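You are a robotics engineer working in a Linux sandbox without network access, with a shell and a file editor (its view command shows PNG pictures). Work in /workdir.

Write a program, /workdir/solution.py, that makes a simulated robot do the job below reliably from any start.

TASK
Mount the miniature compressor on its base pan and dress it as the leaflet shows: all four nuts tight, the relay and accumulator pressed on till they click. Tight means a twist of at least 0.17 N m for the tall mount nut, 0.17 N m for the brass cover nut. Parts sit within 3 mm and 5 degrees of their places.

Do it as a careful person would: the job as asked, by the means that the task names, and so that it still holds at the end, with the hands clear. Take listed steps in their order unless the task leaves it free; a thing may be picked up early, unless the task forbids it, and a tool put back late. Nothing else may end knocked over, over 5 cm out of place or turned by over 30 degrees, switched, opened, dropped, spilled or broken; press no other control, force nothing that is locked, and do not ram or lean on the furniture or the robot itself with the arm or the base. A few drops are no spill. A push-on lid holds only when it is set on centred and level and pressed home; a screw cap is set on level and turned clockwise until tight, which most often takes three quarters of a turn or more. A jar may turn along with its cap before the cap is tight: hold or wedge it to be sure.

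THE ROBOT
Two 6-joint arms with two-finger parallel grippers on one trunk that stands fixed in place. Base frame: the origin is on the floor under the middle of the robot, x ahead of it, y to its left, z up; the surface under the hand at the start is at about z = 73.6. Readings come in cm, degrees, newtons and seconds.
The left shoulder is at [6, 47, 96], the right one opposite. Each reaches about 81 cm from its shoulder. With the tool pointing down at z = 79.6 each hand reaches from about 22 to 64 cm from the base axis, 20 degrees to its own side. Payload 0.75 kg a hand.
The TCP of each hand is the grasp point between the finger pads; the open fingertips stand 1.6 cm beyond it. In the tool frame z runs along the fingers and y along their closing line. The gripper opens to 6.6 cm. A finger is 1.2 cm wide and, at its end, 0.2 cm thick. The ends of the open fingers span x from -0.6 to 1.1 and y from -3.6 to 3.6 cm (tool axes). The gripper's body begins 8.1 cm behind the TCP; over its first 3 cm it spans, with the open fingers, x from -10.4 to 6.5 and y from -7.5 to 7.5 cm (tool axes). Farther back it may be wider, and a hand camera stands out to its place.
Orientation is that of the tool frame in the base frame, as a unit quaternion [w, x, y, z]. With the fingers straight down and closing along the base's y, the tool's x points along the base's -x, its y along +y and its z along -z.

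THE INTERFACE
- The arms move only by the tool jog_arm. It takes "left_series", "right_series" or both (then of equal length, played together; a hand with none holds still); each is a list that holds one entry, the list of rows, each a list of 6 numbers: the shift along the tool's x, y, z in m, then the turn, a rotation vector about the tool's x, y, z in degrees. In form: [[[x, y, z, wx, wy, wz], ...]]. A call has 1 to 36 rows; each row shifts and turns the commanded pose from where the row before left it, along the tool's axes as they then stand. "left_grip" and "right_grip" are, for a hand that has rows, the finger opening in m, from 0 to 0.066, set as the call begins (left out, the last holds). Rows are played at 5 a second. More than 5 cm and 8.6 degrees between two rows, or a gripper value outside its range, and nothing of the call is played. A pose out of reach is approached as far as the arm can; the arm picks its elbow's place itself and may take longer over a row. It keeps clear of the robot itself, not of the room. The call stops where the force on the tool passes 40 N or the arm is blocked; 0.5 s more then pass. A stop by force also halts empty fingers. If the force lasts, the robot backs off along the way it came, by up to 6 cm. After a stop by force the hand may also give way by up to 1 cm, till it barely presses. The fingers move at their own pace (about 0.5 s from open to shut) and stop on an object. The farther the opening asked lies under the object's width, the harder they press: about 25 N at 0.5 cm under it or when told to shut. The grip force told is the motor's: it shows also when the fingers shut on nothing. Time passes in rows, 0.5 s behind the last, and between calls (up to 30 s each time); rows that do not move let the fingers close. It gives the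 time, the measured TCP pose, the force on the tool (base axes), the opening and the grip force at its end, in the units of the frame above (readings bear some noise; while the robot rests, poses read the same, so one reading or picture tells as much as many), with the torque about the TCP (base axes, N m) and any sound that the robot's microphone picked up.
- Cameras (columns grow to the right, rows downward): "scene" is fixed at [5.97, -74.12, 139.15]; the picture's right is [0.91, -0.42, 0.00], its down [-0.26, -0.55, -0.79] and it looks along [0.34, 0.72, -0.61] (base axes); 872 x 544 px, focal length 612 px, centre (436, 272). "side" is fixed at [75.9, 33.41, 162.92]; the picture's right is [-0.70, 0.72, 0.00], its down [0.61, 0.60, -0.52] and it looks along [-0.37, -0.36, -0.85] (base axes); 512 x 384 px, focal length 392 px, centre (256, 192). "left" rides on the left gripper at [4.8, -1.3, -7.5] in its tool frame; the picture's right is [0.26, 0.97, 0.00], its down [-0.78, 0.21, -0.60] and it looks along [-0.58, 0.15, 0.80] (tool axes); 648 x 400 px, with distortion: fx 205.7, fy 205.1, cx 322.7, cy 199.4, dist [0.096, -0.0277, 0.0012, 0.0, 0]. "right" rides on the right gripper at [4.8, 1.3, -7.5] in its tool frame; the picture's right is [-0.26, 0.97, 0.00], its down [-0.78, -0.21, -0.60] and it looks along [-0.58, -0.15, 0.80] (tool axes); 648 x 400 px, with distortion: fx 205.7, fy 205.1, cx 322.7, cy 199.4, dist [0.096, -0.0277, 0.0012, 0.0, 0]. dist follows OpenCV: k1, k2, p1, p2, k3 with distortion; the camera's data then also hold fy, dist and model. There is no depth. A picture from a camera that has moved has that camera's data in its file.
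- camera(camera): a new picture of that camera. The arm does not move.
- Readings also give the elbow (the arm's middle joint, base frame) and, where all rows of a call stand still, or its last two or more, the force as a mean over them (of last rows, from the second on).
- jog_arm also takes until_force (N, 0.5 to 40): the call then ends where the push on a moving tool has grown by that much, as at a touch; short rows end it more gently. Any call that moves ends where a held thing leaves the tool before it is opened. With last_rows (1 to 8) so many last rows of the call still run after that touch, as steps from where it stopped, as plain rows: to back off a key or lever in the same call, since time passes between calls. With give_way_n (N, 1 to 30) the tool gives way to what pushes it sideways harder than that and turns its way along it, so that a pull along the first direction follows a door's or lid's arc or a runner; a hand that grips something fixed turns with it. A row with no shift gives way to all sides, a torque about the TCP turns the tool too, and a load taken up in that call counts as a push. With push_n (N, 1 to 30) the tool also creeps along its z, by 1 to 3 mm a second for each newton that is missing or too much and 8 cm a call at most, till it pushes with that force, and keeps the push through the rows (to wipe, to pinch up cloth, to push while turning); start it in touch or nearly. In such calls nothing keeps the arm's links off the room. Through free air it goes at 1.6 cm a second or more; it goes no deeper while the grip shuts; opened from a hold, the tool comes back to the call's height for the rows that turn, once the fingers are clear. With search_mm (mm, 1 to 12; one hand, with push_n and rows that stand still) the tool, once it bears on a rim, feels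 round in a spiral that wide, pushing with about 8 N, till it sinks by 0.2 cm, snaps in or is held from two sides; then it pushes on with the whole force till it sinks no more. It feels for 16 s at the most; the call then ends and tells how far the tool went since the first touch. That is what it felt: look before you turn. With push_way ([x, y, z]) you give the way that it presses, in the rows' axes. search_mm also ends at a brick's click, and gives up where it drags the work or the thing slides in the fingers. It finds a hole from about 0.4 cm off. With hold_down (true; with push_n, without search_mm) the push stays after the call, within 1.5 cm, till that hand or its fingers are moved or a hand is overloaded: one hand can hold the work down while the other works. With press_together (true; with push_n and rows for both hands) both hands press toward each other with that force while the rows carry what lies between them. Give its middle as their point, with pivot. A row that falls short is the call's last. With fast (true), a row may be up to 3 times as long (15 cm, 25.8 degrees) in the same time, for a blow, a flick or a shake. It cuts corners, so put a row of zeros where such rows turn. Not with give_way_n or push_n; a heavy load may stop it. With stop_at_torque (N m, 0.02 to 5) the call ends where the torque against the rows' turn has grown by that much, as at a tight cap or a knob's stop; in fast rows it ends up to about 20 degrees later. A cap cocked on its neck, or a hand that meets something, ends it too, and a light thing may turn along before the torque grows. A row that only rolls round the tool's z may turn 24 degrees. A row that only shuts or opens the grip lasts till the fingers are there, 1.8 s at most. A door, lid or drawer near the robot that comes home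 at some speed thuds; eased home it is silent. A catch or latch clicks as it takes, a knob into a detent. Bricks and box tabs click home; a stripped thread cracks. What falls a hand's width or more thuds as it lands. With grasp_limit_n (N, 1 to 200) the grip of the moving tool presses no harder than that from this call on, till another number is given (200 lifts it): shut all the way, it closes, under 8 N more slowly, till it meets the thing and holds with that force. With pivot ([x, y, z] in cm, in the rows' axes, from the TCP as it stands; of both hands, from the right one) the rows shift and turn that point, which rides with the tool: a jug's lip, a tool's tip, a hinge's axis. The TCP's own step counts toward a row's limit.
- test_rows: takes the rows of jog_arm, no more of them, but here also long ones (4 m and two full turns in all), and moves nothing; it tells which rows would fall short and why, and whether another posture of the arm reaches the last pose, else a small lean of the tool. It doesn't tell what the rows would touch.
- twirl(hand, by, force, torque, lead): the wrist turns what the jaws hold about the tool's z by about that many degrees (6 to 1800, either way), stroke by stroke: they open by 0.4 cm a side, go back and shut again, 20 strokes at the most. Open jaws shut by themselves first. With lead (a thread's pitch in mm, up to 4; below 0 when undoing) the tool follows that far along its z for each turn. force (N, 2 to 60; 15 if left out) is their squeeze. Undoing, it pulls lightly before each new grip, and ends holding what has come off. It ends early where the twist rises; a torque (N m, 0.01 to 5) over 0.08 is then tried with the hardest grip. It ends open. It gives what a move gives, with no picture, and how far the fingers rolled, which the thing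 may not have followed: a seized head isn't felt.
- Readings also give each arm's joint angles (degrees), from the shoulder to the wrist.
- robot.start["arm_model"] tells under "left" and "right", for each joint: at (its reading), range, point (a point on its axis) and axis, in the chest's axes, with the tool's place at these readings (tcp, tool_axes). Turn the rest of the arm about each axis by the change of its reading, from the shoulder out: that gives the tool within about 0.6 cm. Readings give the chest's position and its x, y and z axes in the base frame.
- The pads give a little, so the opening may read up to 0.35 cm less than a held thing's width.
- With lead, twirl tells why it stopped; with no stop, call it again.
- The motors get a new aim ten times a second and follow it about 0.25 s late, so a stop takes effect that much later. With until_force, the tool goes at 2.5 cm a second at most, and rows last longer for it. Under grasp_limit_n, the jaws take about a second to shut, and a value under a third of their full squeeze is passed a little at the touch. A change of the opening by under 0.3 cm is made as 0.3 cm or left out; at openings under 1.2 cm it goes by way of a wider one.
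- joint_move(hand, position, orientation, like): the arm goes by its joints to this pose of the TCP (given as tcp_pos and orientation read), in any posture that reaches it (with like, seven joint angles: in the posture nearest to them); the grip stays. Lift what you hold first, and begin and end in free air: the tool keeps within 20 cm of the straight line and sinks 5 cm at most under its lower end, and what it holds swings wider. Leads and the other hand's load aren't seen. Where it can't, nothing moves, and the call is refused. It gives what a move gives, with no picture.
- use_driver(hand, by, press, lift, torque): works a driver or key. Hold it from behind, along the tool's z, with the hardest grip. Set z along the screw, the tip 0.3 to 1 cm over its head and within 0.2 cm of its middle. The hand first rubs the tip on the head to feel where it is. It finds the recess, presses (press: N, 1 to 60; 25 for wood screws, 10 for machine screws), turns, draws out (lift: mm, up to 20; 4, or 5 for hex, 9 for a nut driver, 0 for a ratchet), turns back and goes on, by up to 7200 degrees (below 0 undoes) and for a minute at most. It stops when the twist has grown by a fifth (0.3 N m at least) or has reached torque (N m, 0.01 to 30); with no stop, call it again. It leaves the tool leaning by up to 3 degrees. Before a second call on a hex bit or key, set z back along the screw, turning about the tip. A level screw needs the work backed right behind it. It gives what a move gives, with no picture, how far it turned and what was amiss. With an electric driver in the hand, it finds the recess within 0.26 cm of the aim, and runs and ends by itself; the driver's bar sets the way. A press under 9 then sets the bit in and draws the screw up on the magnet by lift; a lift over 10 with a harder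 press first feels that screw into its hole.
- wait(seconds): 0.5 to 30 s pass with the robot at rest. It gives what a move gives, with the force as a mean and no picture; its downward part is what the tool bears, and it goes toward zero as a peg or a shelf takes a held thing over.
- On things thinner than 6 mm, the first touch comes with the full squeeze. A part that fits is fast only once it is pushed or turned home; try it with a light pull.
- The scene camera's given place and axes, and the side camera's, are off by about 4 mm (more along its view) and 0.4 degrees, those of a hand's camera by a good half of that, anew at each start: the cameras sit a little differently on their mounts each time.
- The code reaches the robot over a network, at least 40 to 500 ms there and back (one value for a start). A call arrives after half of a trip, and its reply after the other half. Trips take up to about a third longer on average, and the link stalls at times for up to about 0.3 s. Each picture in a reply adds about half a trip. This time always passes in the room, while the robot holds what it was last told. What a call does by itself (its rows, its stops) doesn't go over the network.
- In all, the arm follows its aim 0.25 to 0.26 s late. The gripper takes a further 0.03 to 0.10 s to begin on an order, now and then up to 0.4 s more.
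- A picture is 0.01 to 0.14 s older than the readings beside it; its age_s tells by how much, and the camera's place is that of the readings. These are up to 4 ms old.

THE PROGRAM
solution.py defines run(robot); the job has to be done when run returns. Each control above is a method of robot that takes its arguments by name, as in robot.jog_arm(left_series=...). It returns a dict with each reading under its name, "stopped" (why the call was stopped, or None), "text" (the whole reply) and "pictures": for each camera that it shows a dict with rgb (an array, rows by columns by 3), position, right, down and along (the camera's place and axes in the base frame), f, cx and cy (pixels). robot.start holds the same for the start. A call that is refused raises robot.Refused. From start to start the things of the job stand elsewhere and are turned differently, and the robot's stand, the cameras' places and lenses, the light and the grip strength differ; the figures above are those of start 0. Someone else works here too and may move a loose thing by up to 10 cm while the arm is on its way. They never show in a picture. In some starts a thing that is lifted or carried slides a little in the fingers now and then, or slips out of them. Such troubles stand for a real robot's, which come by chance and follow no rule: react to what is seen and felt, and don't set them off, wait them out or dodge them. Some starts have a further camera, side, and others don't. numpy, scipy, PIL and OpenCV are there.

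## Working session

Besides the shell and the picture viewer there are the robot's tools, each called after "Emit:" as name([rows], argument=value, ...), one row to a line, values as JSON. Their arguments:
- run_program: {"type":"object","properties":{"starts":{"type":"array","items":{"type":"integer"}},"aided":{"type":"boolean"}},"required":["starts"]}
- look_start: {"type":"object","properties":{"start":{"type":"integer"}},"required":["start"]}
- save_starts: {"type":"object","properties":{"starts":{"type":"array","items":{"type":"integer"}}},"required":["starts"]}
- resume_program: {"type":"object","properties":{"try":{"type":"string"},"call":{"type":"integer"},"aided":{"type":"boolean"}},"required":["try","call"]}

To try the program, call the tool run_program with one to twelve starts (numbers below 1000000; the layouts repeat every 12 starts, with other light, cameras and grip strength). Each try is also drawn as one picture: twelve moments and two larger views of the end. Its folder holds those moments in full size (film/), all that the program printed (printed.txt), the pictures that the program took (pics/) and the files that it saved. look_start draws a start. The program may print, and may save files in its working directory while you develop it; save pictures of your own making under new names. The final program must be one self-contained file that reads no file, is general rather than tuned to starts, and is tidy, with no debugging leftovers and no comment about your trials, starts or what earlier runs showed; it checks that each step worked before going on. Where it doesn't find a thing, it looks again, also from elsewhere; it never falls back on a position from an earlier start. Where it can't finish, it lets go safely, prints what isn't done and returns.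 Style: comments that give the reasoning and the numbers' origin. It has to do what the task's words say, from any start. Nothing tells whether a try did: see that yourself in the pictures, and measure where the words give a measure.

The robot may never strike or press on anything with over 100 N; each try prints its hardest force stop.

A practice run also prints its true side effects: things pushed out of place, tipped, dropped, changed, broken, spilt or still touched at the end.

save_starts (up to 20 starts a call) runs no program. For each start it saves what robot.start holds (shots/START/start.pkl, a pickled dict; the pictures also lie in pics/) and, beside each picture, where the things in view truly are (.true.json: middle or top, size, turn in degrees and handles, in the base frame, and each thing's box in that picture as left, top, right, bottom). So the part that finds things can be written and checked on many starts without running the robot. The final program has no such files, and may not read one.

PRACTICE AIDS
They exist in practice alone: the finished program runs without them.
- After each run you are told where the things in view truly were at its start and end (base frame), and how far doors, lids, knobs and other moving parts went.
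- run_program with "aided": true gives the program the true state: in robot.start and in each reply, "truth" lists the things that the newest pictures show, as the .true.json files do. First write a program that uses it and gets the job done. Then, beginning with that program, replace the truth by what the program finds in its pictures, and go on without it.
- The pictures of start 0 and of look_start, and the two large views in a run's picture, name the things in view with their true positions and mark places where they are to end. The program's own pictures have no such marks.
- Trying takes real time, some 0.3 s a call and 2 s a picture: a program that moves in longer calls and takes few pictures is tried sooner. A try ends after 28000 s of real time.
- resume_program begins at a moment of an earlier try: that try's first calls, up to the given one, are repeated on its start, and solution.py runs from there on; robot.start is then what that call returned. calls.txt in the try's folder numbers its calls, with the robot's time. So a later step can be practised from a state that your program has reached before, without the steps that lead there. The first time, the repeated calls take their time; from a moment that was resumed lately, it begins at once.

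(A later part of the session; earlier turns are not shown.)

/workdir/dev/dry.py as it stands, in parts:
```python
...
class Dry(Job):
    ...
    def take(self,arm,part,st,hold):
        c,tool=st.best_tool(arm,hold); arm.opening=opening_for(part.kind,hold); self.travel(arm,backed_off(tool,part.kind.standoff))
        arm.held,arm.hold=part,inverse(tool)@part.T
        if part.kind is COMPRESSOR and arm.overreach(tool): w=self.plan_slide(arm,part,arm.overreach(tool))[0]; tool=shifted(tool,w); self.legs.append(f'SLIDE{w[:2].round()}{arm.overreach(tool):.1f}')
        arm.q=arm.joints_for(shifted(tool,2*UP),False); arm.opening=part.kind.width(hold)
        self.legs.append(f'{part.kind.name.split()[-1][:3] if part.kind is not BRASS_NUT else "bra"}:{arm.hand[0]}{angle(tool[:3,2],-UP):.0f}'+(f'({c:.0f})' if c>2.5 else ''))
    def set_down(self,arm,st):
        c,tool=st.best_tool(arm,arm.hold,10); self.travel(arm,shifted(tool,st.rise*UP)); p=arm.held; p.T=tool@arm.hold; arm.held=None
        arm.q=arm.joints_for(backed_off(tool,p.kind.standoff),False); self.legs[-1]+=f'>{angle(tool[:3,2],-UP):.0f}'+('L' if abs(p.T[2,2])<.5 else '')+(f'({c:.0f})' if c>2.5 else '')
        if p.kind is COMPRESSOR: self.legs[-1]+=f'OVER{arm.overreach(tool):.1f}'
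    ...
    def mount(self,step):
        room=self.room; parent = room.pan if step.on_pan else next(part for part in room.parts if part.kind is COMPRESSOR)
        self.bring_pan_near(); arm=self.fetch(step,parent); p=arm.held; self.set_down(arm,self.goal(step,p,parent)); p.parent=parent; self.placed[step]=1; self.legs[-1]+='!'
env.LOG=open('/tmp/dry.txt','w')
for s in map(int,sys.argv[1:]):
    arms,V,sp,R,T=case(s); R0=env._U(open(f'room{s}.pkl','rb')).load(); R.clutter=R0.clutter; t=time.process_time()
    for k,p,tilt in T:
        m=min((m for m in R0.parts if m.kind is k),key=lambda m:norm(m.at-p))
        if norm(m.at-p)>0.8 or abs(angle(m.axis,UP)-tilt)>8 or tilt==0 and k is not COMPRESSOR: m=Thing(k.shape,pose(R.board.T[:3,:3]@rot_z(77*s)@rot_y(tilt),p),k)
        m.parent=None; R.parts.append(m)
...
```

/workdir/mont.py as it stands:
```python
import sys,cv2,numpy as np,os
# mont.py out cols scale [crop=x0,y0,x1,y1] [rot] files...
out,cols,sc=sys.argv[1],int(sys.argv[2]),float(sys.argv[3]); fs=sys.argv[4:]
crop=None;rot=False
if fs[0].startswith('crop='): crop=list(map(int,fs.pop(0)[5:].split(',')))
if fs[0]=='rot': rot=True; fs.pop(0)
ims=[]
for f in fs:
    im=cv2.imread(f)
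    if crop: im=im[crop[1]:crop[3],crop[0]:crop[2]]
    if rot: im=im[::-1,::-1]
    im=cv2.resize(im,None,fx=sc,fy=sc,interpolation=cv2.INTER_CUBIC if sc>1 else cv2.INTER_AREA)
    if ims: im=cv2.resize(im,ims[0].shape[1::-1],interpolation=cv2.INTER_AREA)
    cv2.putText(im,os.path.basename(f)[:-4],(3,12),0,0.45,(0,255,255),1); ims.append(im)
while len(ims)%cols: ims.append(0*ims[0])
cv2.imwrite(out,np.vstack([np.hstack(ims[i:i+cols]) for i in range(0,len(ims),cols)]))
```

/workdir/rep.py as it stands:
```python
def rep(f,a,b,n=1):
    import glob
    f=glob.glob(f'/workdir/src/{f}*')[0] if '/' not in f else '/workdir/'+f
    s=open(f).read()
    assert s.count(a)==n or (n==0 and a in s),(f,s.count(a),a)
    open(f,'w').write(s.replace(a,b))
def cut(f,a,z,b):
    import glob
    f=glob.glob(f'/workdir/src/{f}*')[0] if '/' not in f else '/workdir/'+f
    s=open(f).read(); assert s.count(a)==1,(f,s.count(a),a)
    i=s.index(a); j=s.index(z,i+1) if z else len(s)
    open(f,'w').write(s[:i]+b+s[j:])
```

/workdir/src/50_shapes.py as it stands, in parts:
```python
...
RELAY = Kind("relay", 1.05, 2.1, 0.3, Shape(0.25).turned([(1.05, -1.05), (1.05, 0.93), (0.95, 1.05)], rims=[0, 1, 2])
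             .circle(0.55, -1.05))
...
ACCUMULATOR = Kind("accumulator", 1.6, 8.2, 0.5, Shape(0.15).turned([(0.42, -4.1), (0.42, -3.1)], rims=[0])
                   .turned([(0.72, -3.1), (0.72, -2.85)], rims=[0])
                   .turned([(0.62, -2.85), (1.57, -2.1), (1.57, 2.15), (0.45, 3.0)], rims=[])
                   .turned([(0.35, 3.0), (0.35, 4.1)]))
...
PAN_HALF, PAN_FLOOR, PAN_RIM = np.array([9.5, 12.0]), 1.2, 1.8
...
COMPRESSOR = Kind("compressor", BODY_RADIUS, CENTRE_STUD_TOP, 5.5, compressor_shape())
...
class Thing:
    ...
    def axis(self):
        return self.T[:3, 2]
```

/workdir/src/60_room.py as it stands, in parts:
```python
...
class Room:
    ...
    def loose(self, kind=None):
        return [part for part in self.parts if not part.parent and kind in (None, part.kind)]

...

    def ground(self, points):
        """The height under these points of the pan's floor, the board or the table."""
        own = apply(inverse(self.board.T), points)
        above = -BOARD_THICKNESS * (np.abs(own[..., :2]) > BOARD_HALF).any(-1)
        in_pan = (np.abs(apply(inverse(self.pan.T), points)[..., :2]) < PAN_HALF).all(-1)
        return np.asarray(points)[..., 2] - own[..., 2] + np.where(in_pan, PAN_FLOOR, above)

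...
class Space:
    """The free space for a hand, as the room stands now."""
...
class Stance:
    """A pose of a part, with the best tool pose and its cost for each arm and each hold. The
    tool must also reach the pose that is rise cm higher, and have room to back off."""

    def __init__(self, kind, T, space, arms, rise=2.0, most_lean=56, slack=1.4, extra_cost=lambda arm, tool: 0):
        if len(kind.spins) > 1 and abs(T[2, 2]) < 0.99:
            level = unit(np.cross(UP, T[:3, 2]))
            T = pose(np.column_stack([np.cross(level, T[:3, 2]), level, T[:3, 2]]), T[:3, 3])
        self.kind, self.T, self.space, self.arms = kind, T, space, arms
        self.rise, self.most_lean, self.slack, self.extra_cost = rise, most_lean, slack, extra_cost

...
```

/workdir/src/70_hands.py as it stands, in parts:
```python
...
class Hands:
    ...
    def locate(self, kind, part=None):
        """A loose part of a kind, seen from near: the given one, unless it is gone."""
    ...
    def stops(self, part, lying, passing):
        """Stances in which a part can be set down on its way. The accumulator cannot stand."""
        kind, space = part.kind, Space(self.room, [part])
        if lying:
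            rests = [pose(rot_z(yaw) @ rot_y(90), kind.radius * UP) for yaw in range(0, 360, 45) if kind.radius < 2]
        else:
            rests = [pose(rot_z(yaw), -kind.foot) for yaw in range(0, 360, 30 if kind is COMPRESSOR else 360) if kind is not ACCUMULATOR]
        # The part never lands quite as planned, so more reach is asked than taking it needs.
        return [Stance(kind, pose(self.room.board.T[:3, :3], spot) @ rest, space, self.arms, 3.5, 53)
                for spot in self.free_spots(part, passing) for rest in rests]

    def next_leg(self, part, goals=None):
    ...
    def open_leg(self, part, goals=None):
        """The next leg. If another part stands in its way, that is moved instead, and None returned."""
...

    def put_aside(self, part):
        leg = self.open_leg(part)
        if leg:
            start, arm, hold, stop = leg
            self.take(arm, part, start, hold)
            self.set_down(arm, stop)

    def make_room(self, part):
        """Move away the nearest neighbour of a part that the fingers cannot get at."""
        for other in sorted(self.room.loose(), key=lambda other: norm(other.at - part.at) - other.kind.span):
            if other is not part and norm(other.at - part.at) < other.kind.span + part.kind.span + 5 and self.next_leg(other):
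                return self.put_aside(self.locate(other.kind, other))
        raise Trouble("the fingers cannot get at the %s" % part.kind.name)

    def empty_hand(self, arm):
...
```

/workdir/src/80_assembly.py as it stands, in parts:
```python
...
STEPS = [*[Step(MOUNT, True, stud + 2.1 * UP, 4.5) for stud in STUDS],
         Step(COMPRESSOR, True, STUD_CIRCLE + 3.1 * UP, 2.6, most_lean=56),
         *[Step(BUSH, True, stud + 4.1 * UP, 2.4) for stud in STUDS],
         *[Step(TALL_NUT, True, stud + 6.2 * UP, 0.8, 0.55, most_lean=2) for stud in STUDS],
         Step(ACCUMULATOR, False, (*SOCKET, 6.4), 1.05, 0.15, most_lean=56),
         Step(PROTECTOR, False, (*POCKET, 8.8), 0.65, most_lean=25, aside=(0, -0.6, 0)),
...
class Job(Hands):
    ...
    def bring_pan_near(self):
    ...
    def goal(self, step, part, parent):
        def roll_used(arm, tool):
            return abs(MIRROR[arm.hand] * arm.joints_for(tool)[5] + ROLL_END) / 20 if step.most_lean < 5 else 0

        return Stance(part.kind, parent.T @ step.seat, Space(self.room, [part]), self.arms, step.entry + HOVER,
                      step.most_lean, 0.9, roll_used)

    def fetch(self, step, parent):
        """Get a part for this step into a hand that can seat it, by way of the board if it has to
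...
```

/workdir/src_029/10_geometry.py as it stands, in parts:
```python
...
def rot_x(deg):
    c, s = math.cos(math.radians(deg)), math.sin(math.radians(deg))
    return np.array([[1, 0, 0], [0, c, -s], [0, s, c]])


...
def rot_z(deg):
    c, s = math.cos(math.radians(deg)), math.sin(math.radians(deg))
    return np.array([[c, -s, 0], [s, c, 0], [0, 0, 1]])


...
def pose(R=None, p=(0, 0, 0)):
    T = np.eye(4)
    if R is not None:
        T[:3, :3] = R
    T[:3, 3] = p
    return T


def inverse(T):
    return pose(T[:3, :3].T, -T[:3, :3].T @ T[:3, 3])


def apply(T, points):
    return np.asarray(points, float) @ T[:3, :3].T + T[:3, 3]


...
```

```bash
cd /workdir; python3 mont.py v/a.png 2 1 v/dry2.png v/dry11.png v/dry1.png v/dry5.png; cat dev/tl.py; cat src/50_shapes.py
```

```text
from env import *
import lay,env
NAMES={'mount nut':TALL_NUT,'rubber mount':MOUNT,'bush':BUSH,'relay':RELAY,'brass':BRASS_NUT,'protector':PROTECTOR,'terminal':COVER,'miniature':COMPRESSOR,'accum':ACCUMULATOR}
def case(s):
    arms,V,D=load_views(f'../runs/009_start{s}/views.pkl')
    R=Room(); B,P=pickle.load(open(f'bp{s}.pkl','rb')); R.board=Thing(BOARD,B); R.pan=Thing(PAN,P)
    S=list(lay.things(s).values())
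    b=[t for t in S if 'board' in t['name']]; p=[t for t in S if 'base pan' in t['name']]
    Rz=rot_z(heading(B[:3,0]))
    TB=pose(Rz,b[0]['centre'][:2]+[b[0]['foot_top_z'][0]+.9]) if b else pose(Rz,p[0]['centre'][:2]+[p[0]['foot_top_z'][0]])@pose(None,[-3.9,-1.5,0])
    T=[(k,apply(B@inverse(TB),t['handles'][0][:2]+[t['foot_top_z'][0]] if k is COMPRESSOR else t['centre']),t['tilt']) for t in S for n,k in NAMES.items() if n in t['name']]
    return arms,V,D['spots'],R,T
# ---------------------------------------------------------------------------------------------
# The kit's things as edge models. Their sizes were measured in calibrated close-up pictures.
# ---------------------------------------------------------------------------------------------

class Shape:
    """A thing in its own frame: points on its edges, the round flanks whose outline depends on
    the viewer, and the convex solids that it fills."""

    def __init__(self, spacing):
        self.spacing = spacing
        self.points, self.ways, self.flanks = np.zeros((0, 3)), np.zeros((0, 3)), np.zeros((0, 5))
        self.solids, self.skin = [], np.zeros((0, 3))

    def shares(self, length, least=1):
        count = max(least, round(length / self.spacing))
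        return (np.arange(count)[:, None] + 0.5) / count

    def add_edge(self, points, ways):
        self.points = np.vstack([self.points, points])
        self.ways = np.vstack([self.ways, np.broadcast_to(unit(ways), np.shape(points))])
        return self

    def line(self, a, b):
        way = np.subtract(b, a)
        return self.add_edge(a + way * self.shares(norm(way)), way)

    def frame(self, xs, ys, z):
        for x in xs:
            self.line((x, ys[0], z), (x, ys[1], z))
        for y in ys:
            self.line((xs[0], y, z), (xs[1], y, z))
        return self

    def circle(self, radius, z, centre=(0, 0)):
        points = ring(radius, z, len(self.shares(2 * math.pi * radius, 10)), centre)
        return self.add_edge(points, np.cross(UP, points - [*centre, z]))

    def turned(self, profile, centre=(0, 0), rims=(0, -1)):
        """A convex body of revolution from (radius, z) pairs; rims are those that show as edges."""
        for i in rims:
            self.circle(*profile[i], centre)
        for (r0, z0), (r1, z1) in zip(profile, profile[1:]):
            self.flanks = np.vstack([self.flanks] + [[*centre, z0 + t * (z1 - z0), r0 + t * (r1 - r0),
                                                      (r1 - r0) / (z1 - z0)] for t in self.shares(z1 - z0)[:, 0]])
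            for t in np.linspace(0, 1, 2 + int((z1 - z0) / 1.2)):
                radius = r0 + t * (r1 - r0)
                self.skin = np.vstack([self.skin, ring(radius, z0 + t * (z1 - z0), 4 + int(8 * radius), centre)])
        self.solids.append(Solid(np.vstack([ring(r, z, 16, centre) for r, z in profile])))
        return self

    def block(self, xs, ys, zs, turn=0.0):
        """A box that hides and obstructs, without edges of its own."""
        R = rot_z(turn).T
        self.solids.append(Solid(slab(xs, ys, zs) @ R))
        top = slab(*[np.linspace(a, b, 2 + int((b - a) / 0.9)) for a, b in (xs, ys)], zs[1:])
        self.skin = np.vstack([self.skin, top @ R])
        return self

    def edges(self, eye):
        """Points on the edges and outlines as seen from eye, and the edges' directions there."""
        x, y, z, radius, slope = self.flanks.T
        cosine = (radius + slope * (eye[2] - z)) / np.maximum(np.hypot(eye[0] - x, eye[1] - y), 1e-6)
        shown = np.abs(cosine) < 1
        points, ways = [self.points], [self.ways]
        for side in (-1, 1):
            a = np.arctan2(eye[1] - y, eye[0] - x) + side * np.arccos(np.clip(cosine, -1, 1))
            points.append(np.column_stack([x + radius * np.cos(a), y + radius * np.sin(a), z])[shown])
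            ways.append(unit(np.column_stack([slope * np.cos(a), slope * np.sin(a), np.ones(len(a))]))[shown])
        return np.vstack(points), np.vstack(ways)


class Kind:
    """A kind of loose part. All are round; the frame is at the middle, with z toward the top.
    holds are the part's poses in the tool frame for the ways to grip it: across its girth at
    grip_height, with the tool leaning by steps of 10 degrees. A small part that lies against
    something may also be taken by its two ends, or nearer its lower end."""

    def __init__(self, name, radius, height, grip_height, shape, rubber=False):
        self.name, self.radius, self.height, self.shape = name, radius, height, shape
        self.rubber = rubber
        self.middle, self.foot = np.zeros(3), -height / 2 * UP
        self.span = max(radius, 0.4 * height)    # its radius on the board, however it rests
        self.standoff = 4.0                      # how far the fingers back off to be clear of it
        self.weight = 0.0                        # N, as far as it shows in the force readings
        # The rubber parts are the same either way up.
        self.flips, most_lean = ((0, 180), 90) if rubber else ((0,), 180)
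        self.holds = [pose(rot_y(180 + lean), PAD) @ pose(None, -grip_height * UP) for lean in range(-most_lean, most_lean, 10)]
        if height < 3:
            self.holds += [pose(R(side), PAD) @ pose(None, rise * UP) for R, rise in ((rot_x, 0), (rot_y, 0.3)) for side in (-90, 90)]
        self.spins = [pose(rot_z(spin) @ rot_x(flip)) for spin in range(0, 360, 15) for flip in self.flips]

    def width(self, hold):
        return self.height if abs(hold[1, 2]) > 0.7 else 2 * self.radius


MOUNT = Kind("rubber mount", 1.5, 1.8, 0.2, Shape(0.3).turned([(1.49, -0.9), (1.49, 0.9)])
             .circle(0.44, -0.9).circle(0.44, 0.9), rubber=True)
BUSH = Kind("red bush", 1.15, 1.6, 0.25, Shape(0.25).turned([(1.13, -0.78), (1.13, 0.78)])
            .circle(0.43, -0.78).circle(0.43, 0.78), rubber=True)
TALL_NUT = Kind("tall nut", 1.25, 2.6, 0.8, Shape(0.25).turned([(0.8, -1.3), (0.8, -0.2)])
                .turned([(1.21, -0.2), (1.21, 1.28)]).circle(0.31, -1.3).circle(0.31, 1.3))
BRASS_NUT = Kind("brass nut", 1.2, 1.6, 0.35, Shape(0.25).turned([(0.7, -0.8), (0.7, -0.38)])
                 .turned([(1.18, -0.38), (1.18, 0.78)]).circle(0.26, -0.8).circle(0.26, 0.8))
PROTECTOR = Kind("protector", 0.85, 2.0, 0.45, Shape(0.2).turned([(0.78, -1.0), (0.78, -0.62)], rims=[0])
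                 .turned([(0.85, -0.62), (0.85, 0.9), (0.78, 1.0)]))
RELAY = Kind("relay", 1.05, 2.1, 0.3, Shape(0.25).turned([(1.05, -1.05), (1.05, 0.93), (0.95, 1.05)], rims=[0, 1, 2])
             .circle(0.55, -1.05))
COVER = Kind("cover", 2.9, 3.0, 0.3, Shape(0.45).turned([(2.9, -1.5), (2.9, 1.3), (2.7, 1.5)], rims=[0, 1])
             .circle(0.33, 1.5))
# The accumulator's lower end is the one with the collar and the thicker tube.
ACCUMULATOR = Kind("accumulator", 1.6, 8.2, 0.5, Shape(0.15).turned([(0.42, -4.1), (0.42, -3.1)], rims=[0])
                   .turned([(0.72, -3.1), (0.72, -2.85)], rims=[0])
                   .turned([(0.62, -2.85), (1.57, -2.1), (1.57, 2.15), (0.45, 3.0)], rims=[])
                   .turned([(0.35, 3.0), (0.35, 4.1)]))

# The board's frame is at the middle of its top, x away from the robot. The pan's is at the
# middle of its underside, the compressor's under its axis, both with x as the leaflet has them.
BOARD_HALF, BOARD_THICKNESS = np.array([14.5, 36.0]), 0.9
HOLDER = np.array([-10.55, -18.5])
BOARD = Shape(1.5).frame((-14.5, 14.5), (-36, 36), 0).frame((-14.5, 14.5), (-36, 36), -BOARD_THICKNESS)
BOARD.turned([(1.3, 0), (1.3, 1.4)], HOLDER).solids.append(Solid(slab((-14.5, 14.5), (-36, 36), (-BOARD_THICKNESS, -0.25))))
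BOARD.skin = np.vstack([BOARD.skin, Shape(0.5).frame((-14.5, 14.5), (-36, 36), 0).points])

PAN_HALF, PAN_FLOOR, PAN_RIM = np.array([9.5, 12.0]), 1.2, 1.8
STUD_CIRCLE = np.array([-1.0, -1.5, 0.0])
FEET = ring(7.2, 0, 3)
STUD_TOP = 5.7


def pan_shape():
    shape = Shape(0.8).frame((-9.5, 9.5), (-12, 12), PAN_RIM).frame((-9.2, 9.2), (-11.7, 11.7), PAN_RIM)
    shape.solids.append(Solid(slab((-9.5, 9.5), (-12, 12), (0, PAN_FLOOR))))
    for turn, (x, y) in zip((0, 90, 180, 270), [PAN_HALF, PAN_HALF[::-1]] * 2):
        shape.block((x - 0.3, x), (-y, y), (PAN_FLOOR, PAN_RIM), turn)
    shape.block((-9, 9), (8.9, 11.5), (PAN_FLOOR, 5.0))    # the coil
    shape.spacing = 0.3
    for stud in (STUD_CIRCLE + FEET)[:, :2]:
        shape.turned([(0.38, PAN_FLOOR), (0.38, 4.75)], stud, rims=[])
        shape.turned([(0.3, 4.75), (0.3, STUD_TOP)], stud, rims=[1])
    return shape


BODY_RADIUS, BODY_TOP, FOOT_THICKNESS, CENTRE_STUD_TOP = 2.9, 7.8, 0.2, 11.6
POST, POCKET, SOCKET = (0, 1.5), (0, -1.5), (-5.1, 0)
POST_TOP, POCKET_TOP, SOCKET_TOP = 8.5, 8.4, 3.3


def compressor_shape():
    shape = Shape(0.5).turned([(2.8, 0.3), (2.87, BODY_TOP)], rims=[1])
    for turn, foot in zip((0, 120, 240), FEET[:, :2]):
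        shape.turned([(1.4, 0), (1.4, FOOT_THICKNESS)], foot, rims=[1]).circle(0.47, FOOT_THICKNESS, foot)
        shape.block((2.5, 6.4), (-1.2, 1.2), (0, FOOT_THICKNESS + 0.1), turn)
    shape.block((2.8, 4.2), (-0.5, 0.5), (4.5, 7.6), -45)    # the red-capped tube
    shape.spacing = 0.25
    shape.turned([(0.27, BODY_TOP), (0.27, CENTRE_STUD_TOP)], rims=[1])
    shape.turned([(0.5, BODY_TOP), (0.5, POST_TOP)], POST, rims=[1])
    shape.turned([(1.13, BODY_TOP), (1.13, POCKET_TOP)], POCKET, rims=[1]).circle(0.86, POCKET_TOP, POCKET)
    return shape.turned([(0.8, 2.0), (0.8, SOCKET_TOP)], SOCKET, rims=[1]).circle(0.45, SOCKET_TOP, SOCKET)


PAN = pan_shape()
# What of the compressor looks the same from all sides.
CORE = Shape(0.5).turned([(2.8, 0.3), (2.87, BODY_TOP)], rims=[1]).turned([(0.27, BODY_TOP), (0.27, CENTRE_STUD_TOP)], rims=[1])
# Unlike the others, it matters how the compressor is turned about its axis in the hand.
COMPRESSOR = Kind("compressor", BODY_RADIUS, CENTRE_STUD_TOP, 5.5, compressor_shape())
COMPRESSOR.holds = [hold @ spin for hold in COMPRESSOR.holds if hold[2, 2] < -0.4 for spin in COMPRESSOR.spins
                    if distances(gripper(FULLY_OPEN), apply(hold @ spin, COMPRESSOR.shape.skin)).min() > 0.35]
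COMPRESSOR.spins, COMPRESSOR.middle, COMPRESSOR.foot = [np.eye(4)], 5 * UP, np.zeros(3)
COMPRESSOR.span, COMPRESSOR.standoff, COMPRESSOR.weight = 7.7, 9.0, 6.0
# A nut that is to be screwed on is held on the tool's axis.
for nut in (TALL_NUT, BRASS_NUT):
    min(nut.holds, key=lambda hold: hold[2, 2])[0, 3] = 0.0
# A stud or a piece of the rim, by which the pan is drawn along.
HANDLE = Kind("base pan", 0.5, 3.0, 0.0, None)


class Thing:
    def __init__(self, shape, T, kind=None):
        self.shape, self.T, self.kind = shape, T, kind
        self.parent = None    # what it is mounted on

    @property
    def at(self):
        return self.T[:3, 3]

    @property
    def axis(self):
        return self.T[:3, 2]
```

View /workdir/v/a.png

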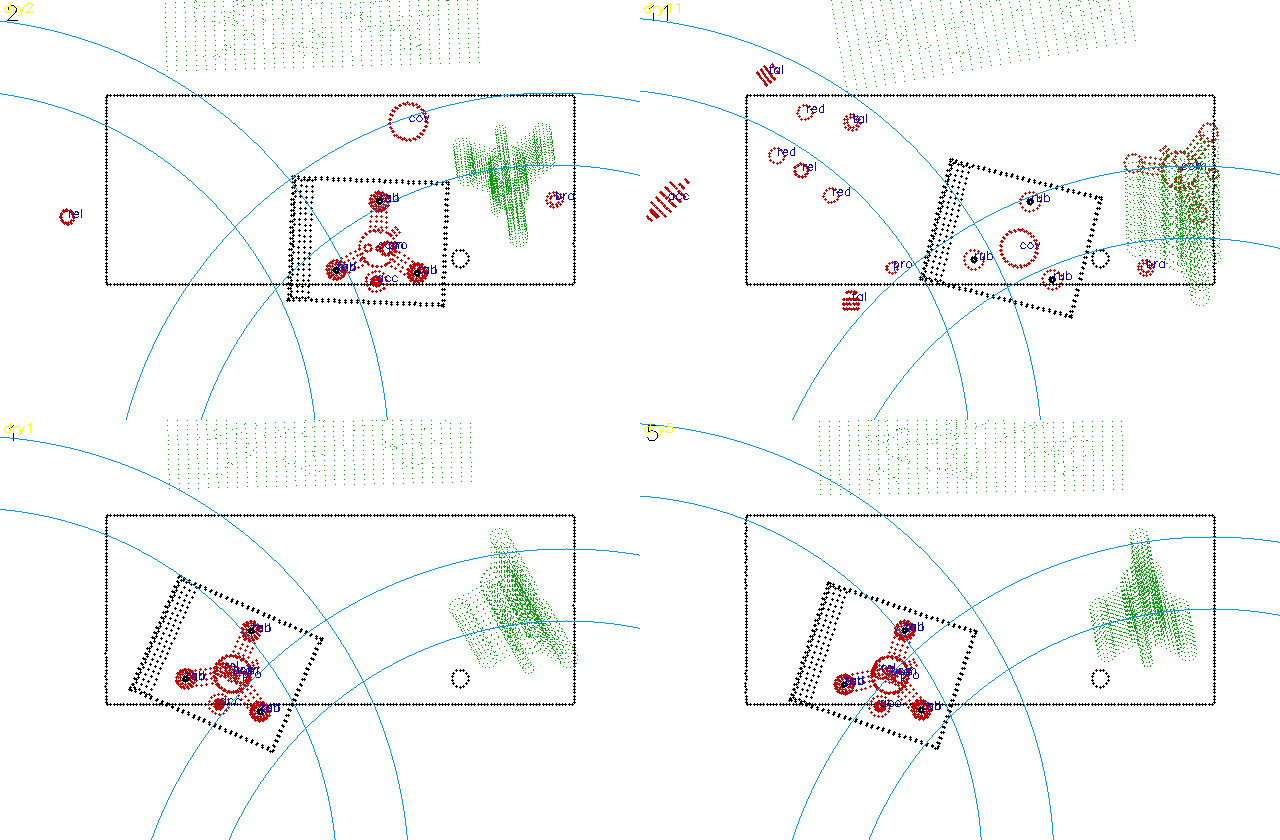

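```bash
cd /workdir/dev; cat > dd.py <<'E'
import sys; sys.argv=['x','2']
exec(open('dry.py').read())
p=R.loose(RELAY)[0]; print(p.axis, apply(inverse(R.board.T),p.at))
st=Stance(RELAY,p.T,Space(R,[p]),arms); par=[x for x in R.parts if x.kind is COMPRESSOR][0]
g=J.goal(STEPS[-3],p,par)
np.set_printoptions(linewidth=220,precision=0)
f=lambda c:[''.join('.' if x==math.inf else str(min(9,int(x))) for x in r) for r in c]
print('start',f(st.costs)); print('goal ',f(g.costs))
for lying in (0,1):
  for s in J.stops(p,lying,False)+J.stops(p,lying,True):
    c=s.costs
    if (c<9).any(): print(apply(inverse(R.board.T),s.T[:3,3]).round(),s.T[:3,2].round(1).tolist(),f(c))
E
python3 dd.py | cut -c1-170 | head -150
```

```text
L2 cpu 24 legs 27 looks 120 bra:r0>0 [DRAW 1.2 r [-9. -3.  2.] lean0 0.9 asl9-> [-7.9 -4.3] -2] mou:r32>10! mou:l10>10 mou:r20>20! mou:l10>10 mou:r20>20! cov:r30>30 SLIDE
[ 0.05  0.07 -1.  ] [-4.18 41.92  0.13]
start ['1122.............................221....', '........................................']
goal  ['........................................', '................00000...................']
[-12.  16.   1.] [0.0, -0.0, 1.0] ['..............0000000001................', '...............00...001.................']
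[-8. 15.  1.] [0.0, -0.0, 1.0] ['..............0000000001................', '...............01...001.................']
[-12.  21.   1.] [0.0, -0.0, 1.0] ['..............0000000001................', '...............1.....011................']
[-12.  26.   1.] [0.0, -0.0, 1.0] ['..............0000000001................', '......................12................']
[-12.  30.   1.] [0.0, -0.0, 1.0] ['..............0000000001................', '........................................']
[-9. 33.  1.] [0.0, -0.0, 1.0] ['..............0000000001................', '........................................']
[-12. -33.   1.] [0.0, -0.0, 1.0] ['........................................', '..............0000000001................']
[-12. -29.   1.] [0.0, -0.0, 1.0] ['........................................', '..............0000000001................']
[ -8. -29.   1.] [0.0, -0.0, 1.0] ['........................................', '..............1000000001................']
[-12.  14.   1.] [0.0, -0.0, 1.0] ['..............0000000001................', '...............000.0001.................']
[-12.  18.   1.] [0.0, -0.0, 1.0] ['..............0000000001................', '...............00...001.................']
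[-8. 14.  1.] [0.0, -0.0, 1.0] ['..............0000000001................', '...............10...012.................']
[-12.  22.   1.] [0.0, -0.0, 1.0] ['..............0000000001................', '...............1.....112................']
[-12.  27.   1.] [0.0, -0.0, 1.0] ['..............0000000001................', '.......................2................']
[-12.  32.   1.] [0.0, -0.0, 1.0] ['..............0000000001................', '........................................']
[-12. -33.   1.] [0.0, -0.0, 1.0] ['........................................', '..............0000000001................']
[-12. -29.   1.] [0.0, -0.0, 1.0] ['........................................', '..............0000000001................']
[ -8. -29.   1.] [0.0, -0.0, 1.0] ['........................................', '..............1000000001................']
[-12.  16.   1.] [1.0, 0.1, -0.0] ['......000000.............000000.....0000', '......1.......................1.....1..4']
[-12.  16.   1.] [0.6, 0.8, 0.0] ['......000000011........10000000.....0000', '.............................00.........']
[-12.  16.   1.] [-0.1, 1.0, 0.0] ['........0000012........1000001......0000', '.............................1......11..']
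[-12.  16.   1.] [-0.8, 0.6, 0.0] ['........0000.............003........0030', '.........3.................3........0.33']
[-12.  16.   1.] [-1.0, -0.1, 0.0] ['.......000000...........0000001.....0000', '...........11...........11.4.........1..']
[-12.  16.   1.] [-0.6, -0.8, -0.0] ['.....10000000...........000000011...0000', '...........00...........................']
[-12.  16.   1.] [0.1, -1.0, -0.0] ['.....1000001..............0000012...0000', '...........0........................11..']
[-12.  16.   1.] [0.8, -0.6, -0.0] ['.......003................0000......0003', '.........3.................3.........033']
[-8. 15.  1.] [1.0, 0.1, -0.0] ['......00000...............100001....0000', '......1........................2........']
[-8. 15.  1.] [0.6, 0.8, 0.0] ['.......00000012........1000000......0.00', '.............................1..........']
[-8. 15.  1.] [-0.1, 1.0, 0.0] ['.........000012........100001.......0000', '....................................11..']
[-8. 15.  1.] [-0.8, 0.6, 0.0] ['.........000.............1.3........0030', '........................................']
[-8. 15.  1.] [-1.0, -0.1, 0.0] ['........00000...........00000.......0000', '............1...........1...............']
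[-8. 15.  1.] [-0.6, -0.8, -0.0] ['.....1000000.............00000012....000', '...........0............................']
[-8. 15.  1.] [0.1, -1.0, -0.0] ['.....10000.................000012...0000', '....................................11..']
[-8. 15.  1.] [0.8, -0.6, -0.0] ['.......1.3.................0001.....0003', '........................................']
[-12.  21.   1.] [1.0, 0.1, -0.0] ['......0000000...........0000000.....0000', '.....................................2..']
[-12.  21.   1.] [0.6, 0.8, 0.0] ['......000000011........10000000.....0100', '......1.......................0.........']
[-12.  21.   1.] [-0.1, 1.0, 0.0] ['.......00000112........11000001.....0000', '...............................12.......']
[-12.  21.   1.] [-0.8, 0.6, 0.0] ['.......00000.............1.3........0030', '....................................01..']
[-12.  21.   1.] [-1.0, -0.1, 0.0] ['......0000000...........00000002....0000', '....................................2...']
[-12.  21.   1.] [-0.6, -0.8, -0.0] ['.....10000000...........000000011...1000', '............0...........1...............']
[-12.  21.   1.] [0.1, -1.0, -0.0] ['.....11000001............00000112...0000', '.............1..........................']
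[-12.  21.   1.] [0.8, -0.6, -0.0] ['.......1.3...............00000......0003', '....................................10..']
[-12.  26.   1.] [1.0, 0.1, -0.0] ['......00000001.........10000000.....0000', '........................................']
[-12.  26.   1.] [0.6, 0.8, 0.0] ['......000000011........10000000.....0.00', '........................................']
[-12.  26.   1.] [-0.1, 1.0, 0.0] ['......000000112.........10000001....0000', '........................................']
[-12.  26.   1.] [-0.8, 0.6, 0.0] ['......00000................3........0030', '........................................']
[-12.  26.   1.] [-1.0, -0.1, 0.0] ['.....10000000...........000000012...0000', '........................................']
[-12.  26.   1.] [-0.6, -0.8, -0.0] ['.....10000000...........000000011....000', '........................................']
[-12.  26.   1.] [0.1, -1.0, -0.0] ['......10000001..........000000112...0000', '........................................']
[-12.  26.   1.] [0.8, -0.6, -0.0] ['.........3..............000001......0003', '........................................']
[-12.  30.   1.] [1.0, 0.1, -0.0] ['......000000012........10000001.....0000', '........................................']
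[-12.  30.   1.] [0.6, 0.8, 0.0] ['......00000001..........0000000.....0.00', '........................................']
[-12.  30.   1.] [-0.1, 1.0, 0.0] ['.....10000001...........100000012...0000', '........................................']
[-12.  30.   1.] [-0.8, 0.6, 0.0] ['.....100000................3........0030', '........................................']
[-12.  30.   1.] [-1.0, -0.1, 0.0] ['.....10000001...........000000012...0000', '........................................']
[-12.  30.   1.] [-0.6, -0.8, -0.0] ['......0000000...........000000013....000', '........................................']
[-12.  30.   1.] [0.1, -1.0, -0.0] ['......100000012........10000001.....0000', '........................................']
[-12.  30.   1.] [0.8, -0.6, -0.0] ['.........3.............100000.......0003', '........................................']
[-9. 33.  1.] [1.0, 0.1, -0.0] ['......100000012........10000001.....0000', '........................................']
[-9. 33.  1.] [0.6, 0.8, 0.0] ['......0000000...........0000000.....0.00', '........................................']
[-9. 33.  1.] [-0.1, 1.0, 0.0] ['.....10000000...........000000012...0000', '........................................']
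[-9. 33.  1.] [-0.8, 0.6, 0.0] ['.....100000................3........0030', '........................................']
[-9. 33.  1.] [-1.0, -0.1, 0.0] ['.....10000001...........100000012...0000', '........................................']
[-9. 33.  1.] [-0.6, -0.8, -0.0] ['......0000000...........0000000......000', '........................................']
[-9. 33.  1.] [0.1, -1.0, -0.0] ['......000000012........10000000.....0000', '........................................']
[-9. 33.  1.] [0.8, -0.6, -0.0] ['.........3.............100000.......0003', '........................................']
[-12. -33.   1.] [1.0, 0.1, -0.0] ['........................................', '.........3.............100000.......0003']
[-12. -33.   1.] [0.6, 0.8, 0.0] ['........................................', '......000000012........10000001.....0000']
[-12. -33.   1.] [-0.1, 1.0, 0.0] ['........................................', '......000000011.........0000000.....0.00']
[-12. -33.   1.] [-0.8, 0.6, 0.0] ['........................................', '......0000001...........0000000.....0000']
[-12. -33.   1.] [-1.0, -0.1, 0.0] ['........................................', '.....100000................3........0030']
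[-12. -33.   1.] [-0.6, -0.8, -0.0] ['........................................', '.....10000001...........000000012...0000']
[-12. -33.   1.] [0.1, -1.0, -0.0] ['........................................', '......0000000...........000000011....000']
[-12. -33.   1.] [0.8, -0.6, -0.0] ['........................................', '......0000000...........0000001.....0000']
[-12. -29.   1.] [1.0, 0.1, -0.0] ['........................................', '.........3.............100000.......0003']
[-12. -29.   1.] [0.6, 0.8, 0.0] ['........................................', '......100000012.........0000001.....0000']
[-12. -29.   1.] [-0.1, 1.0, 0.0] ['........................................', '......00000001............0000014...0.00']
[-12. -29.   1.] [-0.8, 0.6, 0.0] ['........................................', '......0000000...........000000011...0000']
[-12. -29.   1.] [-1.0, -0.1, 0.0] ['........................................', '.....100000................3........0030']
[-12. -29.   1.] [-0.6, -0.8, -0.0] ['........................................', '......0000001...........100000012...0000']
[-12. -29.   1.] [0.1, -1.0, -0.0] ['........................................', '........000001..........00000001.....000']
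[-12. -29.   1.] [0.8, -0.6, -0.0] ['........................................', '......000000014.........0000000.....0000']
[ -8. -29.   1.] [1.0, 0.1, -0.0] ['........................................', '.........3..............000000......0003']
[ -8. -29.   1.] [0.6, 0.8, 0.0] ['........................................', '......10000001.........1000000114...0000']
[ -8. -29.   1.] [-0.1, 1.0, 0.0] ['........................................', '......00000001...........00000013...0.00']
[ -8. -29.   1.] [-0.8, 0.6, 0.0] ['........................................', '......000000014.........000000012...0000']
[ -8. -29.   1.] [-1.0, -0.1, 0.0] ['........................................', '......000001...............3........0030']
[ -8. -29.   1.] [-0.6, -0.8, -0.0] ['........................................', '.....3000000114.........10000001....0000']
[ -8. -29.   1.] [0.1, -1.0, -0.0] ['........................................', '......00000001..........00000001.....000']
[ -8. -29.   1.] [0.8, -0.6, -0.0] ['........................................', '......000000014.........000000014...0000']
[-12.  14.   1.] [1.0, 0.1, -0.0] ['......00000...............00000.....0000', '......0013.................3100.....0033']
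[-12.  14.   1.] [0.6, 0.8, 0.0] ['.......10000012........1000000......0000', '............................00..........']
[-12.  14.   1.] [-0.1, 1.0, 0.0] ['........0000012........100000.......0000', '........03.................310......0033']
[-12.  14.   1.] [-0.8, 0.6, 0.0] ['........0000.............001........0010', '.........3.................3........0.3.']
[-12.  14.   1.] [-1.0, -0.1, 0.0] ['........00000...........000001......0000', '.........3100...........0003........0033']
[-12.  14.   1.] [-0.6, -0.8, -0.0] ['.....1000001..............0000012...0000', '..........00............................']
[-12.  14.   1.] [0.1, -1.0, -0.0] ['.....100000...............0000012...0000', '.........3002.............03........0033']
[-12.  14.   1.] [0.8, -0.6, -0.0] ['.......001.................0001.....0001', '.........3...........................033']
[-12.  18.   1.] [1.0, 0.1, -0.0] ['......0000001...........1000000.....0000', '......1..............................1..']
[-12.  18.   1.] [0.6, 0.8, 0.0] ['......000000011........10000000.....0000', '.............................00.........']
[-12.  18.   1.] [-0.1, 1.0, 0.0] ['.......00000012........1000000......0000', '..............................1.....11..']
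[-12.  18.   1.] [-0.8, 0.6, 0.0] ['.......00000.............113........0030', '.........4..........................0.44']
[-12.  18.   1.] [-1.0, -0.1, 0.0] ['......1000000...........0000001.....0000', '............1...........1...........1...']
[-12.  18.   1.] [-0.6, -0.8, -0.0] ['.....10000000...........000000011...0000', '...........00...........................']
[-12.  18.   1.] [0.1, -1.0, -0.0] ['.....1000000.............20000012...0000', '...........11............3..........11..']
[-12.  18.   1.] [0.8, -0.6, -0.0] ['.......113................0000......0003', '.........4.................4.........04.']
[-8. 14.  1.] [1.0, 0.1, -0.0] ['......0000.................00002....0000', '......1.......................12........']
[-8. 14.  1.] [0.6, 0.8, 0.0] ['........000011.........1100001......0100', '.............................0..........']
[-8. 14.  1.] [-0.1, 1.0, 0.0] ['.........000012........10000........0000', '....................................11..']
[-8. 14.  1.] [-0.8, 0.6, 0.0] ['.........0001...........11.4........0040', '.........3.................3........1.33']
[-8. 14.  1.] [-1.0, -0.1, 0.0] ['.........0000...........0000........0000', '............1...........11..............']
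[-8. 14.  1.] [-0.6, -0.8, -0.0] ['.....110000...............000011....1000', '...........0............................']
[-8. 14.  1.] [0.1, -1.0, -0.0] ['.....10000.................000012...0000', '............2.......................11..']
[-8. 14.  1.] [0.8, -0.6, -0.0] ['......11.4.................0001.....0004', '.........3.................3.........133']
[-12.  22.   1.] [1.0, 0.1, -0.0] ['......00000001.........10000000.....0000', '.....................................2..']
[-12.  22.   1.] [0.6, 0.8, 0.0] ['......000000011........10000000.....0.00', '......1.......................1.........']
[-12.  22.   1.] [-0.1, 1.0, 0.0] ['.......00000112.........1000001.....0000', '................................2.......']
[-12.  22.   1.] [-0.8, 0.6, 0.0] ['......100000.............1.3........0030', '....................................11..']
[-12.  22.   1.] [-1.0, -0.1, 0.0] ['.....10000000...........00000001....0000', '....................................2...']
[-12.  22.   1.] [-0.6, -0.8, -0.0] ['.....10000000...........000000011....000', '............1...........1...............']
[-12.  22.   1.] [0.1, -1.0, -0.0] ['.....11000001............00000112...0000', '.............22.........................']
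[-12.  22.   1.] [0.8, -0.6, -0.0] ['.......1.3...............00000......0003', '....................................11..']
[-12.  27.   1.] [1.0, 0.1, -0.0] ['......000000012........10000000.....0000', '........................................']
[-12.  27.   1.] [0.6, 0.8, 0.0] ['......000000011.........0000000.....0.00', '........................................']
[-12.  27.   1.] [-0.1, 1.0, 0.0] ['.....3000000114.........100000012...0000', '........................................']
[-12.  27.   1.] [-0.8, 0.6, 0.0] ['.....100000................3........0030', '........................................']
[-12.  27.   1.] [-1.0, -0.1, 0.0] ['.....10000000...........000000012...0000', '........................................']
[-12.  27.   1.] [-0.6, -0.8, -0.0] ['......0000000...........000000011....000', '........................................']
[-12.  27.   1.] [0.1, -1.0, -0.0] ['......10000001..........000000114...0000', '........................................']
[-12.  27.   1.] [0.8, -0.6, -0.0] ['.........3..............00000.......0003', '........................................']
[-12.  32.   1.] [1.0, 0.1, -0.0] ['......100000012........10000001.....0000', '........................................']
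[-12.  32.   1.] [0.6, 0.8, 0.0] ['......0000000...........0000000.....0.00', '........................................']
[-12.  32.   1.] [-0.1, 1.0, 0.0] ['.....10000001...........000000012...0000', '........................................']
[-12.  32.   1.] [-0.8, 0.6, 0.0] ['.....100000................3........0030', '........................................']
[-12.  32.   1.] [-1.0, -0.1, 0.0] ['.....10000001...........100000012...0000', '........................................']
[-12.  32.   1.] [-0.6, -0.8, -0.0] ['......0000000...........0000000......000', '........................................']
[-12.  32.   1.] [0.1, -1.0, -0.0] ['......000000012........10000001.....0000', '........................................']
[-12.  32.   1.] [0.8, -0.6, -0.0] ['.........3.............100000.......0003', '........................................']
[-12. -33.   1.] [1.0, 0.1, -0.0] ['........................................', '.........3.............100000.......0003']
[-12. -33.   1.] [0.6, 0.8, 0.0] ['........................................', '......000000012........10000001.....0000']
[-12. -33.   1.] [-0.1, 1.0, 0.0] ['........................................', '......000000011.........0000000.....0.00']
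[-12. -33.   1.] [-0.8, 0.6, 0.0] ['........................................', '......0000001...........0000000.....0000']
[-12. -33.   1.] [-1.0, -0.1, 0.0] ['........................................', '.....100000................3........0030']
[-12. -33.   1.] [-0.6, -0.8, -0.0] ['........................................', '.....10000001...........000000012...0000']
[-12. -33.   1.] [0.1, -1.0, -0.0] ['........................................', '......0000000...........000000011....000']
[-12. -33.   1.] [0.8, -0.6, -0.0] ['........................................', '......0000000...........0000001.....0000']
```

```bash
cd /workdir; cat > /tmp/e.py <<'E'
from rep import *
rep('70','''        else:
            rests = [pose(rot_z(yaw), -kind.foot) for yaw in range(0, 360, 30 if kind is COMPRESSOR else 360) if kind is not ACCUMULATOR]
        # The part never lands quite as planned, so more reach is asked than taking it needs.
        return [Stance(kind, pose(self.room.board.T[:3, :3], spot) @ rest, space, self.arms, 3.5, 53)
''','''        elif kind is COMPRESSOR:
            rests = [pose(rot_z(yaw)) for yaw in range(0, 360, 30)]
        else:
            flips = (0, 180) if part.axis[2] < -0.5 and not kind.rubber else (0,)
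            rests = [pose(rot_x(flip), -kind.foot) for flip in flips if kind is not ACCUMULATOR]
        # The part never lands quite as planned, so more reach is asked than taking it needs.
        return [Stance(kind, pose(self.room.board.T[:3, :3], spot) @ rest, space, self.arms, 3.5, 53, passing=passing)
''')
rep('60','''slack=1.4, extra_cost=lambda arm, tool: 0):''','''slack=1.4, extra_cost=lambda arm, tool: 0,
                 passing=False):''')
rep('60','''self.kind, self.T, self.space, self.arms = kind, T, space, arms''','''self.kind, self.T, self.space, self.arms, self.passing = kind, T, space, arms, passing''')
rep('60','''and have room to back off."""''','''and have room to back off. passing tells
    that the part may not stay here."""''')
cut('70','    def put_aside(self, part):','    def make_room','''    def put_aside(self, part):
        """Carry a part to where it can stay."""
        for _ in range(5):
            leg = self.open_leg(part)
            if not leg:
                return
            start, arm, hold, stop = leg
            self.take(arm, part, start, hold)
            self.set_down(arm, stop)
            if not stop.passing:
                return
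            part = self.locate(part.kind, part)

''')
rep('80','''        self.bring_pan_near()
        arm = self.fetch(step, parent)
''','''        self.bring_pan_near()
        if step.kind is COMPRESSOR:
            for part in self.room.loose():
                if part.kind is not COMPRESSOR and self.room.over_pan(part.at):
                    self.put_aside(self.locate(part.kind, part))
        arm = self.fetch(step, parent)
''')
rep('60','''    def ground(self, points):''','''    def over_pan(self, points):
        return (np.abs(apply(inverse(self.pan.T), points)[..., :2]) < PAN_HALF).all(-1)

    def ground(self, points):''')
rep('60','''        in_pan = (np.abs(apply(inverse(self.pan.T), points)[..., :2]) < PAN_HALF).all(-1)
''','')
rep('60','np.where(in_pan, PAN_FLOOR, above)','np.where(self.over_pan(points), PAN_FLOOR, above)')
E
cat rep.py; PYTHONPATH=. python3 /tmp/e.py; grep -n "def make_room" -B16 src/70_hands.py | head -30; cd dev; (python3 dry.py 2 0 3 4 6 > /tmp/d1.txt 2>&1 &) ; python3 dry.py 11 7 8 9 10; sleep 10; cat /tmp/d1.txt
```

```text
def rep(f,a,b,n=1):
    import glob
    f=glob.glob(f'/workdir/src/{f}*')[0] if '/' not in f else '/workdir/'+f
    s=open(f).read()
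    assert s.count(a)==n or (n==0 and a in s),(f,s.count(a),a)
    open(f,'w').write(s.replace(a,b))
def cut(f,a,z,b):
    import glob
    f=glob.glob(f'/workdir/src/{f}*')[0] if '/' not in f else '/workdir/'+f
    s=open(f).read(); assert s.count(a)==1,(f,s.count(a),a)
    i=s.index(a); j=s.index(z,i+1) if z else len(s)
    open(f,'w').write(s[:i]+b+s[j:])
376-                return self.put_aside(self.locate(other.kind, other))
377-        return leg
378-
379-    def put_aside(self, part):
380-        """Carry a part to where it can stay."""
381-        for _ in range(5):
382-            leg = self.open_leg(part)
383-            if not leg:
384-                return
385-            start, arm, hold, stop = leg
386-            self.take(arm, part, start, hold)
387-            self.set_down(arm, stop)
388-            if not stop.passing:
389-                return
390-            part = self.locate(part.kind, part)
391-
392:    def make_room(self, part):
L11 cpu 67 legs 46 looks 196 bra:r10>10 pro:l30>30 [DRAW 5.4 r [-5. -8.  4.] lean40 0.7 asl4-> [-4.4 -4.3] -22] acc:r18>18L acc:l33(3)>30L [DRAW 2.9 r [-9.  1.  2.] lean10 0.7 asl8-> [-7.4 -4.8] -14] mou:l40>40 mou:r30>30! mou:l9>20! mou:l23>40(4) mou:r10>10! cov:r8>20 cov:l40>40 bra:r20>20 bra:l40>40 SLIDE[-12.  -3.]0.0 com:r40(10)>40(6)OVER8.5! [DRAW 2.7 r [-9. -7.  2.] lean20 0.9 asl168-> [1.8 0.2] -2] cov:l0>0 nut:l2>0L nut:l20>20 bra:l0>0 bus:l0>0 bus:l0>0 rel:l0>0 pro:l10>10 [DRAW 4.0 l [-5.  5.  4.] lean40 1.0 asl23-> [-6.4 20.4] -35] bus:l0>0! bus:l20>20! bus:l0>0! nut:l0>31L nut:r20>20L nut:r40>50 nut:l20>20 nut:l0>0! nut:l20>20L nut:r15>0L nut:r40>50 nut:l20>20 nut:l0>0! nut:l0>0! acc:l42(4)>50! pro:l0>0! rel:l0>0! cov:l0>0! bra:l0>0!
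L7 cpu 21 legs 23 looks 100 mou:r20>20! mou:r13>20! mou:l3>20 mou:r0>0! com:r20>20OVER0.6! bus:l30>30 bus:r0>0! bus:l10>10 bus:r10>10! bus:l10>10 bus:r10>10! nut:l10>10 nut:r0>0! nut:l20>20 nut:r0>0! nut:l40>40 nut:r0>0! acc:r42(4)>50! pro:r20>20! rel:l10>10 rel:r10>10! cov:r9>20! bra:r0>0!
L8 cpu 27 legs 33 looks 156 acc:l10>10L [DRAW 1.7 r [-9. -5.  2.] lean0 0.7 asl14-> [-2.2 -3.7] 2] mou:l0>0 mou:r40(4)>40 mou:r10>10! mou:l10>10! mou:l16>40 mou:r40>40 mou:r0>0! com:r10>10OVER0.1! bus:r20>20! bus:l10>10! bus:l20>20 bus:r30>30! nut:l0>0 nut:r30>30 nut:r0>0! nut:l20>20 nut:r30>30 nut:r0>0! nut:l0>0 nut:r30>30 nut:r0>0! acc:l0>0L acc:l40>50! pro:r0>0! rel:l51(3)>40 rel:r30>30 rel:r0>0! cov:r3>20! bra:r15>0L bra:r50>40 bra:r0>0!
L9 cpu 23 legs 23 looks 120 bra:r0>0 pro:r0>0 [DRAW 1.1 r [-9. -5.  2.] lean0 0.9 asl18-> [-5.7 -4.7] -4] mou:l20>20! mou:l10>10! mou:l15>30! SLIDE[-0. -0.]0.0 com:r20>20OVER0.3! bus:l30>30! bus:l10>10! bus:l30>30! nut:l0>0 nut:r30>30 nut:r0>0! nut:l0>0! nut:l0>0 nut:r30>30 nut:r0>0! acc:r43>50! pro:r0>0! rel:l10>10! cov:r0>0! bra:r0>0!
L10 cpu 50 legs 30 looks 144 com:r0>0OVER0.0 acc:l31>30L pro:r0>0 [DRAW 2.0 r [-5. -8.  4.] lean0 1.0 asl3-> [ 1.3 -3.2] -2] mou:r10>10! mou:l4>20! mou:l14>10 mou:r30>30! com:r20>20OVER0.0! bus:l10>10 bus:r10>10! bus:l20>20! bus:l0>0 bus:r10>10! nut:l0>0 nut:r20>20 nut:r0>0! nut:l20>20 nut:r20>20 nut:r0>0! nut:l10>10 nut:r20>20 nut:r0>0! acc:l10>10L acc:l40>50! pro:r0>0! rel:l0>0 rel:r20>20! cov:r0>0! bra:r0>0!
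L2 cpu 33 legs 33 looks 144 bra:r0>0 [DRAW 1.2 r [-9. -3.  2.] lean0 0.9 asl9-> [-7.9 -4.3] -2] mou:r32>10! mou:l10>10 mou:r20>20! mou:l10>10 mou:r20>20! cov:r30>30 SLIDE[-4. -1.]0.0 com:r20(3)>20OVER0.0! bus:r30>30 bus:r0>0! bus:l30>30! bus:l0>0 bus:r20>20! nut:l10>10 nut:r20>20 nut:r0>0! nut:l20>20 nut:r20>20 nut:r0>0! nut:l20>20 nut:r20>20 nut:r0>0! acc:r42(3)>50! pro:r0>0! rel:l5>0 rel:l40(3)>50L rel:l0>0L rel:l40>50 rel:r20>20! cov:r30>30! bra:r0>0!
L0 cpu 30 legs 28 looks 140 cov:r0>0 [DRAW 1.2 r [-9. -9.  2.] lean0 0.9 asl14-> [-1.1 -3. ] -6] mou:l0>0 mou:r20>20! mou:l10>10! mou:l30>30! com:r10>10OVER0.2! bus:r0>0! bus:l10>10! bus:l0>0 bus:r20>20! nut:l0>0 nut:r20>20 nut:r0>0! nut:l15>0L nut:r50>40 nut:r0>0! nut:l0>0 nut:r20>20 nut:r0>0! acc:r41>50! pro:r0>0L pro:r40(3)>50 pro:r0>0! rel:l20>20! cov:r0>0! bra:r40>50 bra:r0>0!
L3 cpu 26 legs 31 looks 140 cov:r6>11 [DRAW 0.9 r [-9. -1.  2.] lean1 0.9 asl18-> [-7. -2.] -0] mou:r20>20! mou:l20>20! mou:l17>40 mou:r20>20! SLIDE[-7. -3.]0.0 com:r30(5)>30OVER0.0! bus:l1>1 bus:r20>19 bus:r1>1! bus:l18>50 bus:l19>20! bus:l0>0L bus:l50>40 bus:r20>20! nut:r30>29 nut:r1>1! nut:l1>1 nut:r20>19 nut:r1>1! nut:l1>1 nut:r20>19 nut:r1>1! acc:r1>0L acc:r40>49! pro:r1>1! rel:l1>1 rel:r20>20! cov:r1>1! bra:r1>1!
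L4 cpu 20 legs 25 looks 104 nut:r0>0 [DRAW 1.6 r [-9. -7.  2.] lean0 0.8 asl13-> [ 2.1 -0.1] -1] mou:l30>30 mou:r20>20! mou:r16>10! mou:l10>10 mou:r20>20! com:r10>10OVER0.0! bus:l30>30 bus:r0>0! bus:l10>10 bus:r10>10! bus:l10>10 bus:r10>10! nut:l10>10 nut:r0>0! nut:r0>0! nut:l20>20 nut:r0>0! acc:r24>50! pro:r0>0! rel:l10>10 rel:r10>10! cov:r9>20! bra:r0>0!
L6 cpu 37 legs 27 looks 132 rel:r0>0 pro:r0>0 [DRAW 2.9 r [ 6. -2.  4.] lean20 1.0 asl11-> [1.4 1.1] -11] mou:l20>20 mou:r20>20! mou:l9>30! mou:l2>20 mou:r20>20! com:r20>20OVER0.4! bus:l10>10 bus:r0>0! bus:l20>20! bus:l1>0L bus:l40>50 bus:r10>10! nut:l0>0 nut:r0>0! nut:l20>20 nut:l32>30L nut:l50>40 nut:r0>0! nut:r0>0! acc:r51(3)>40! pro:r0>0! rel:r0>0! cov:r7>20! bra:r0>0!
```

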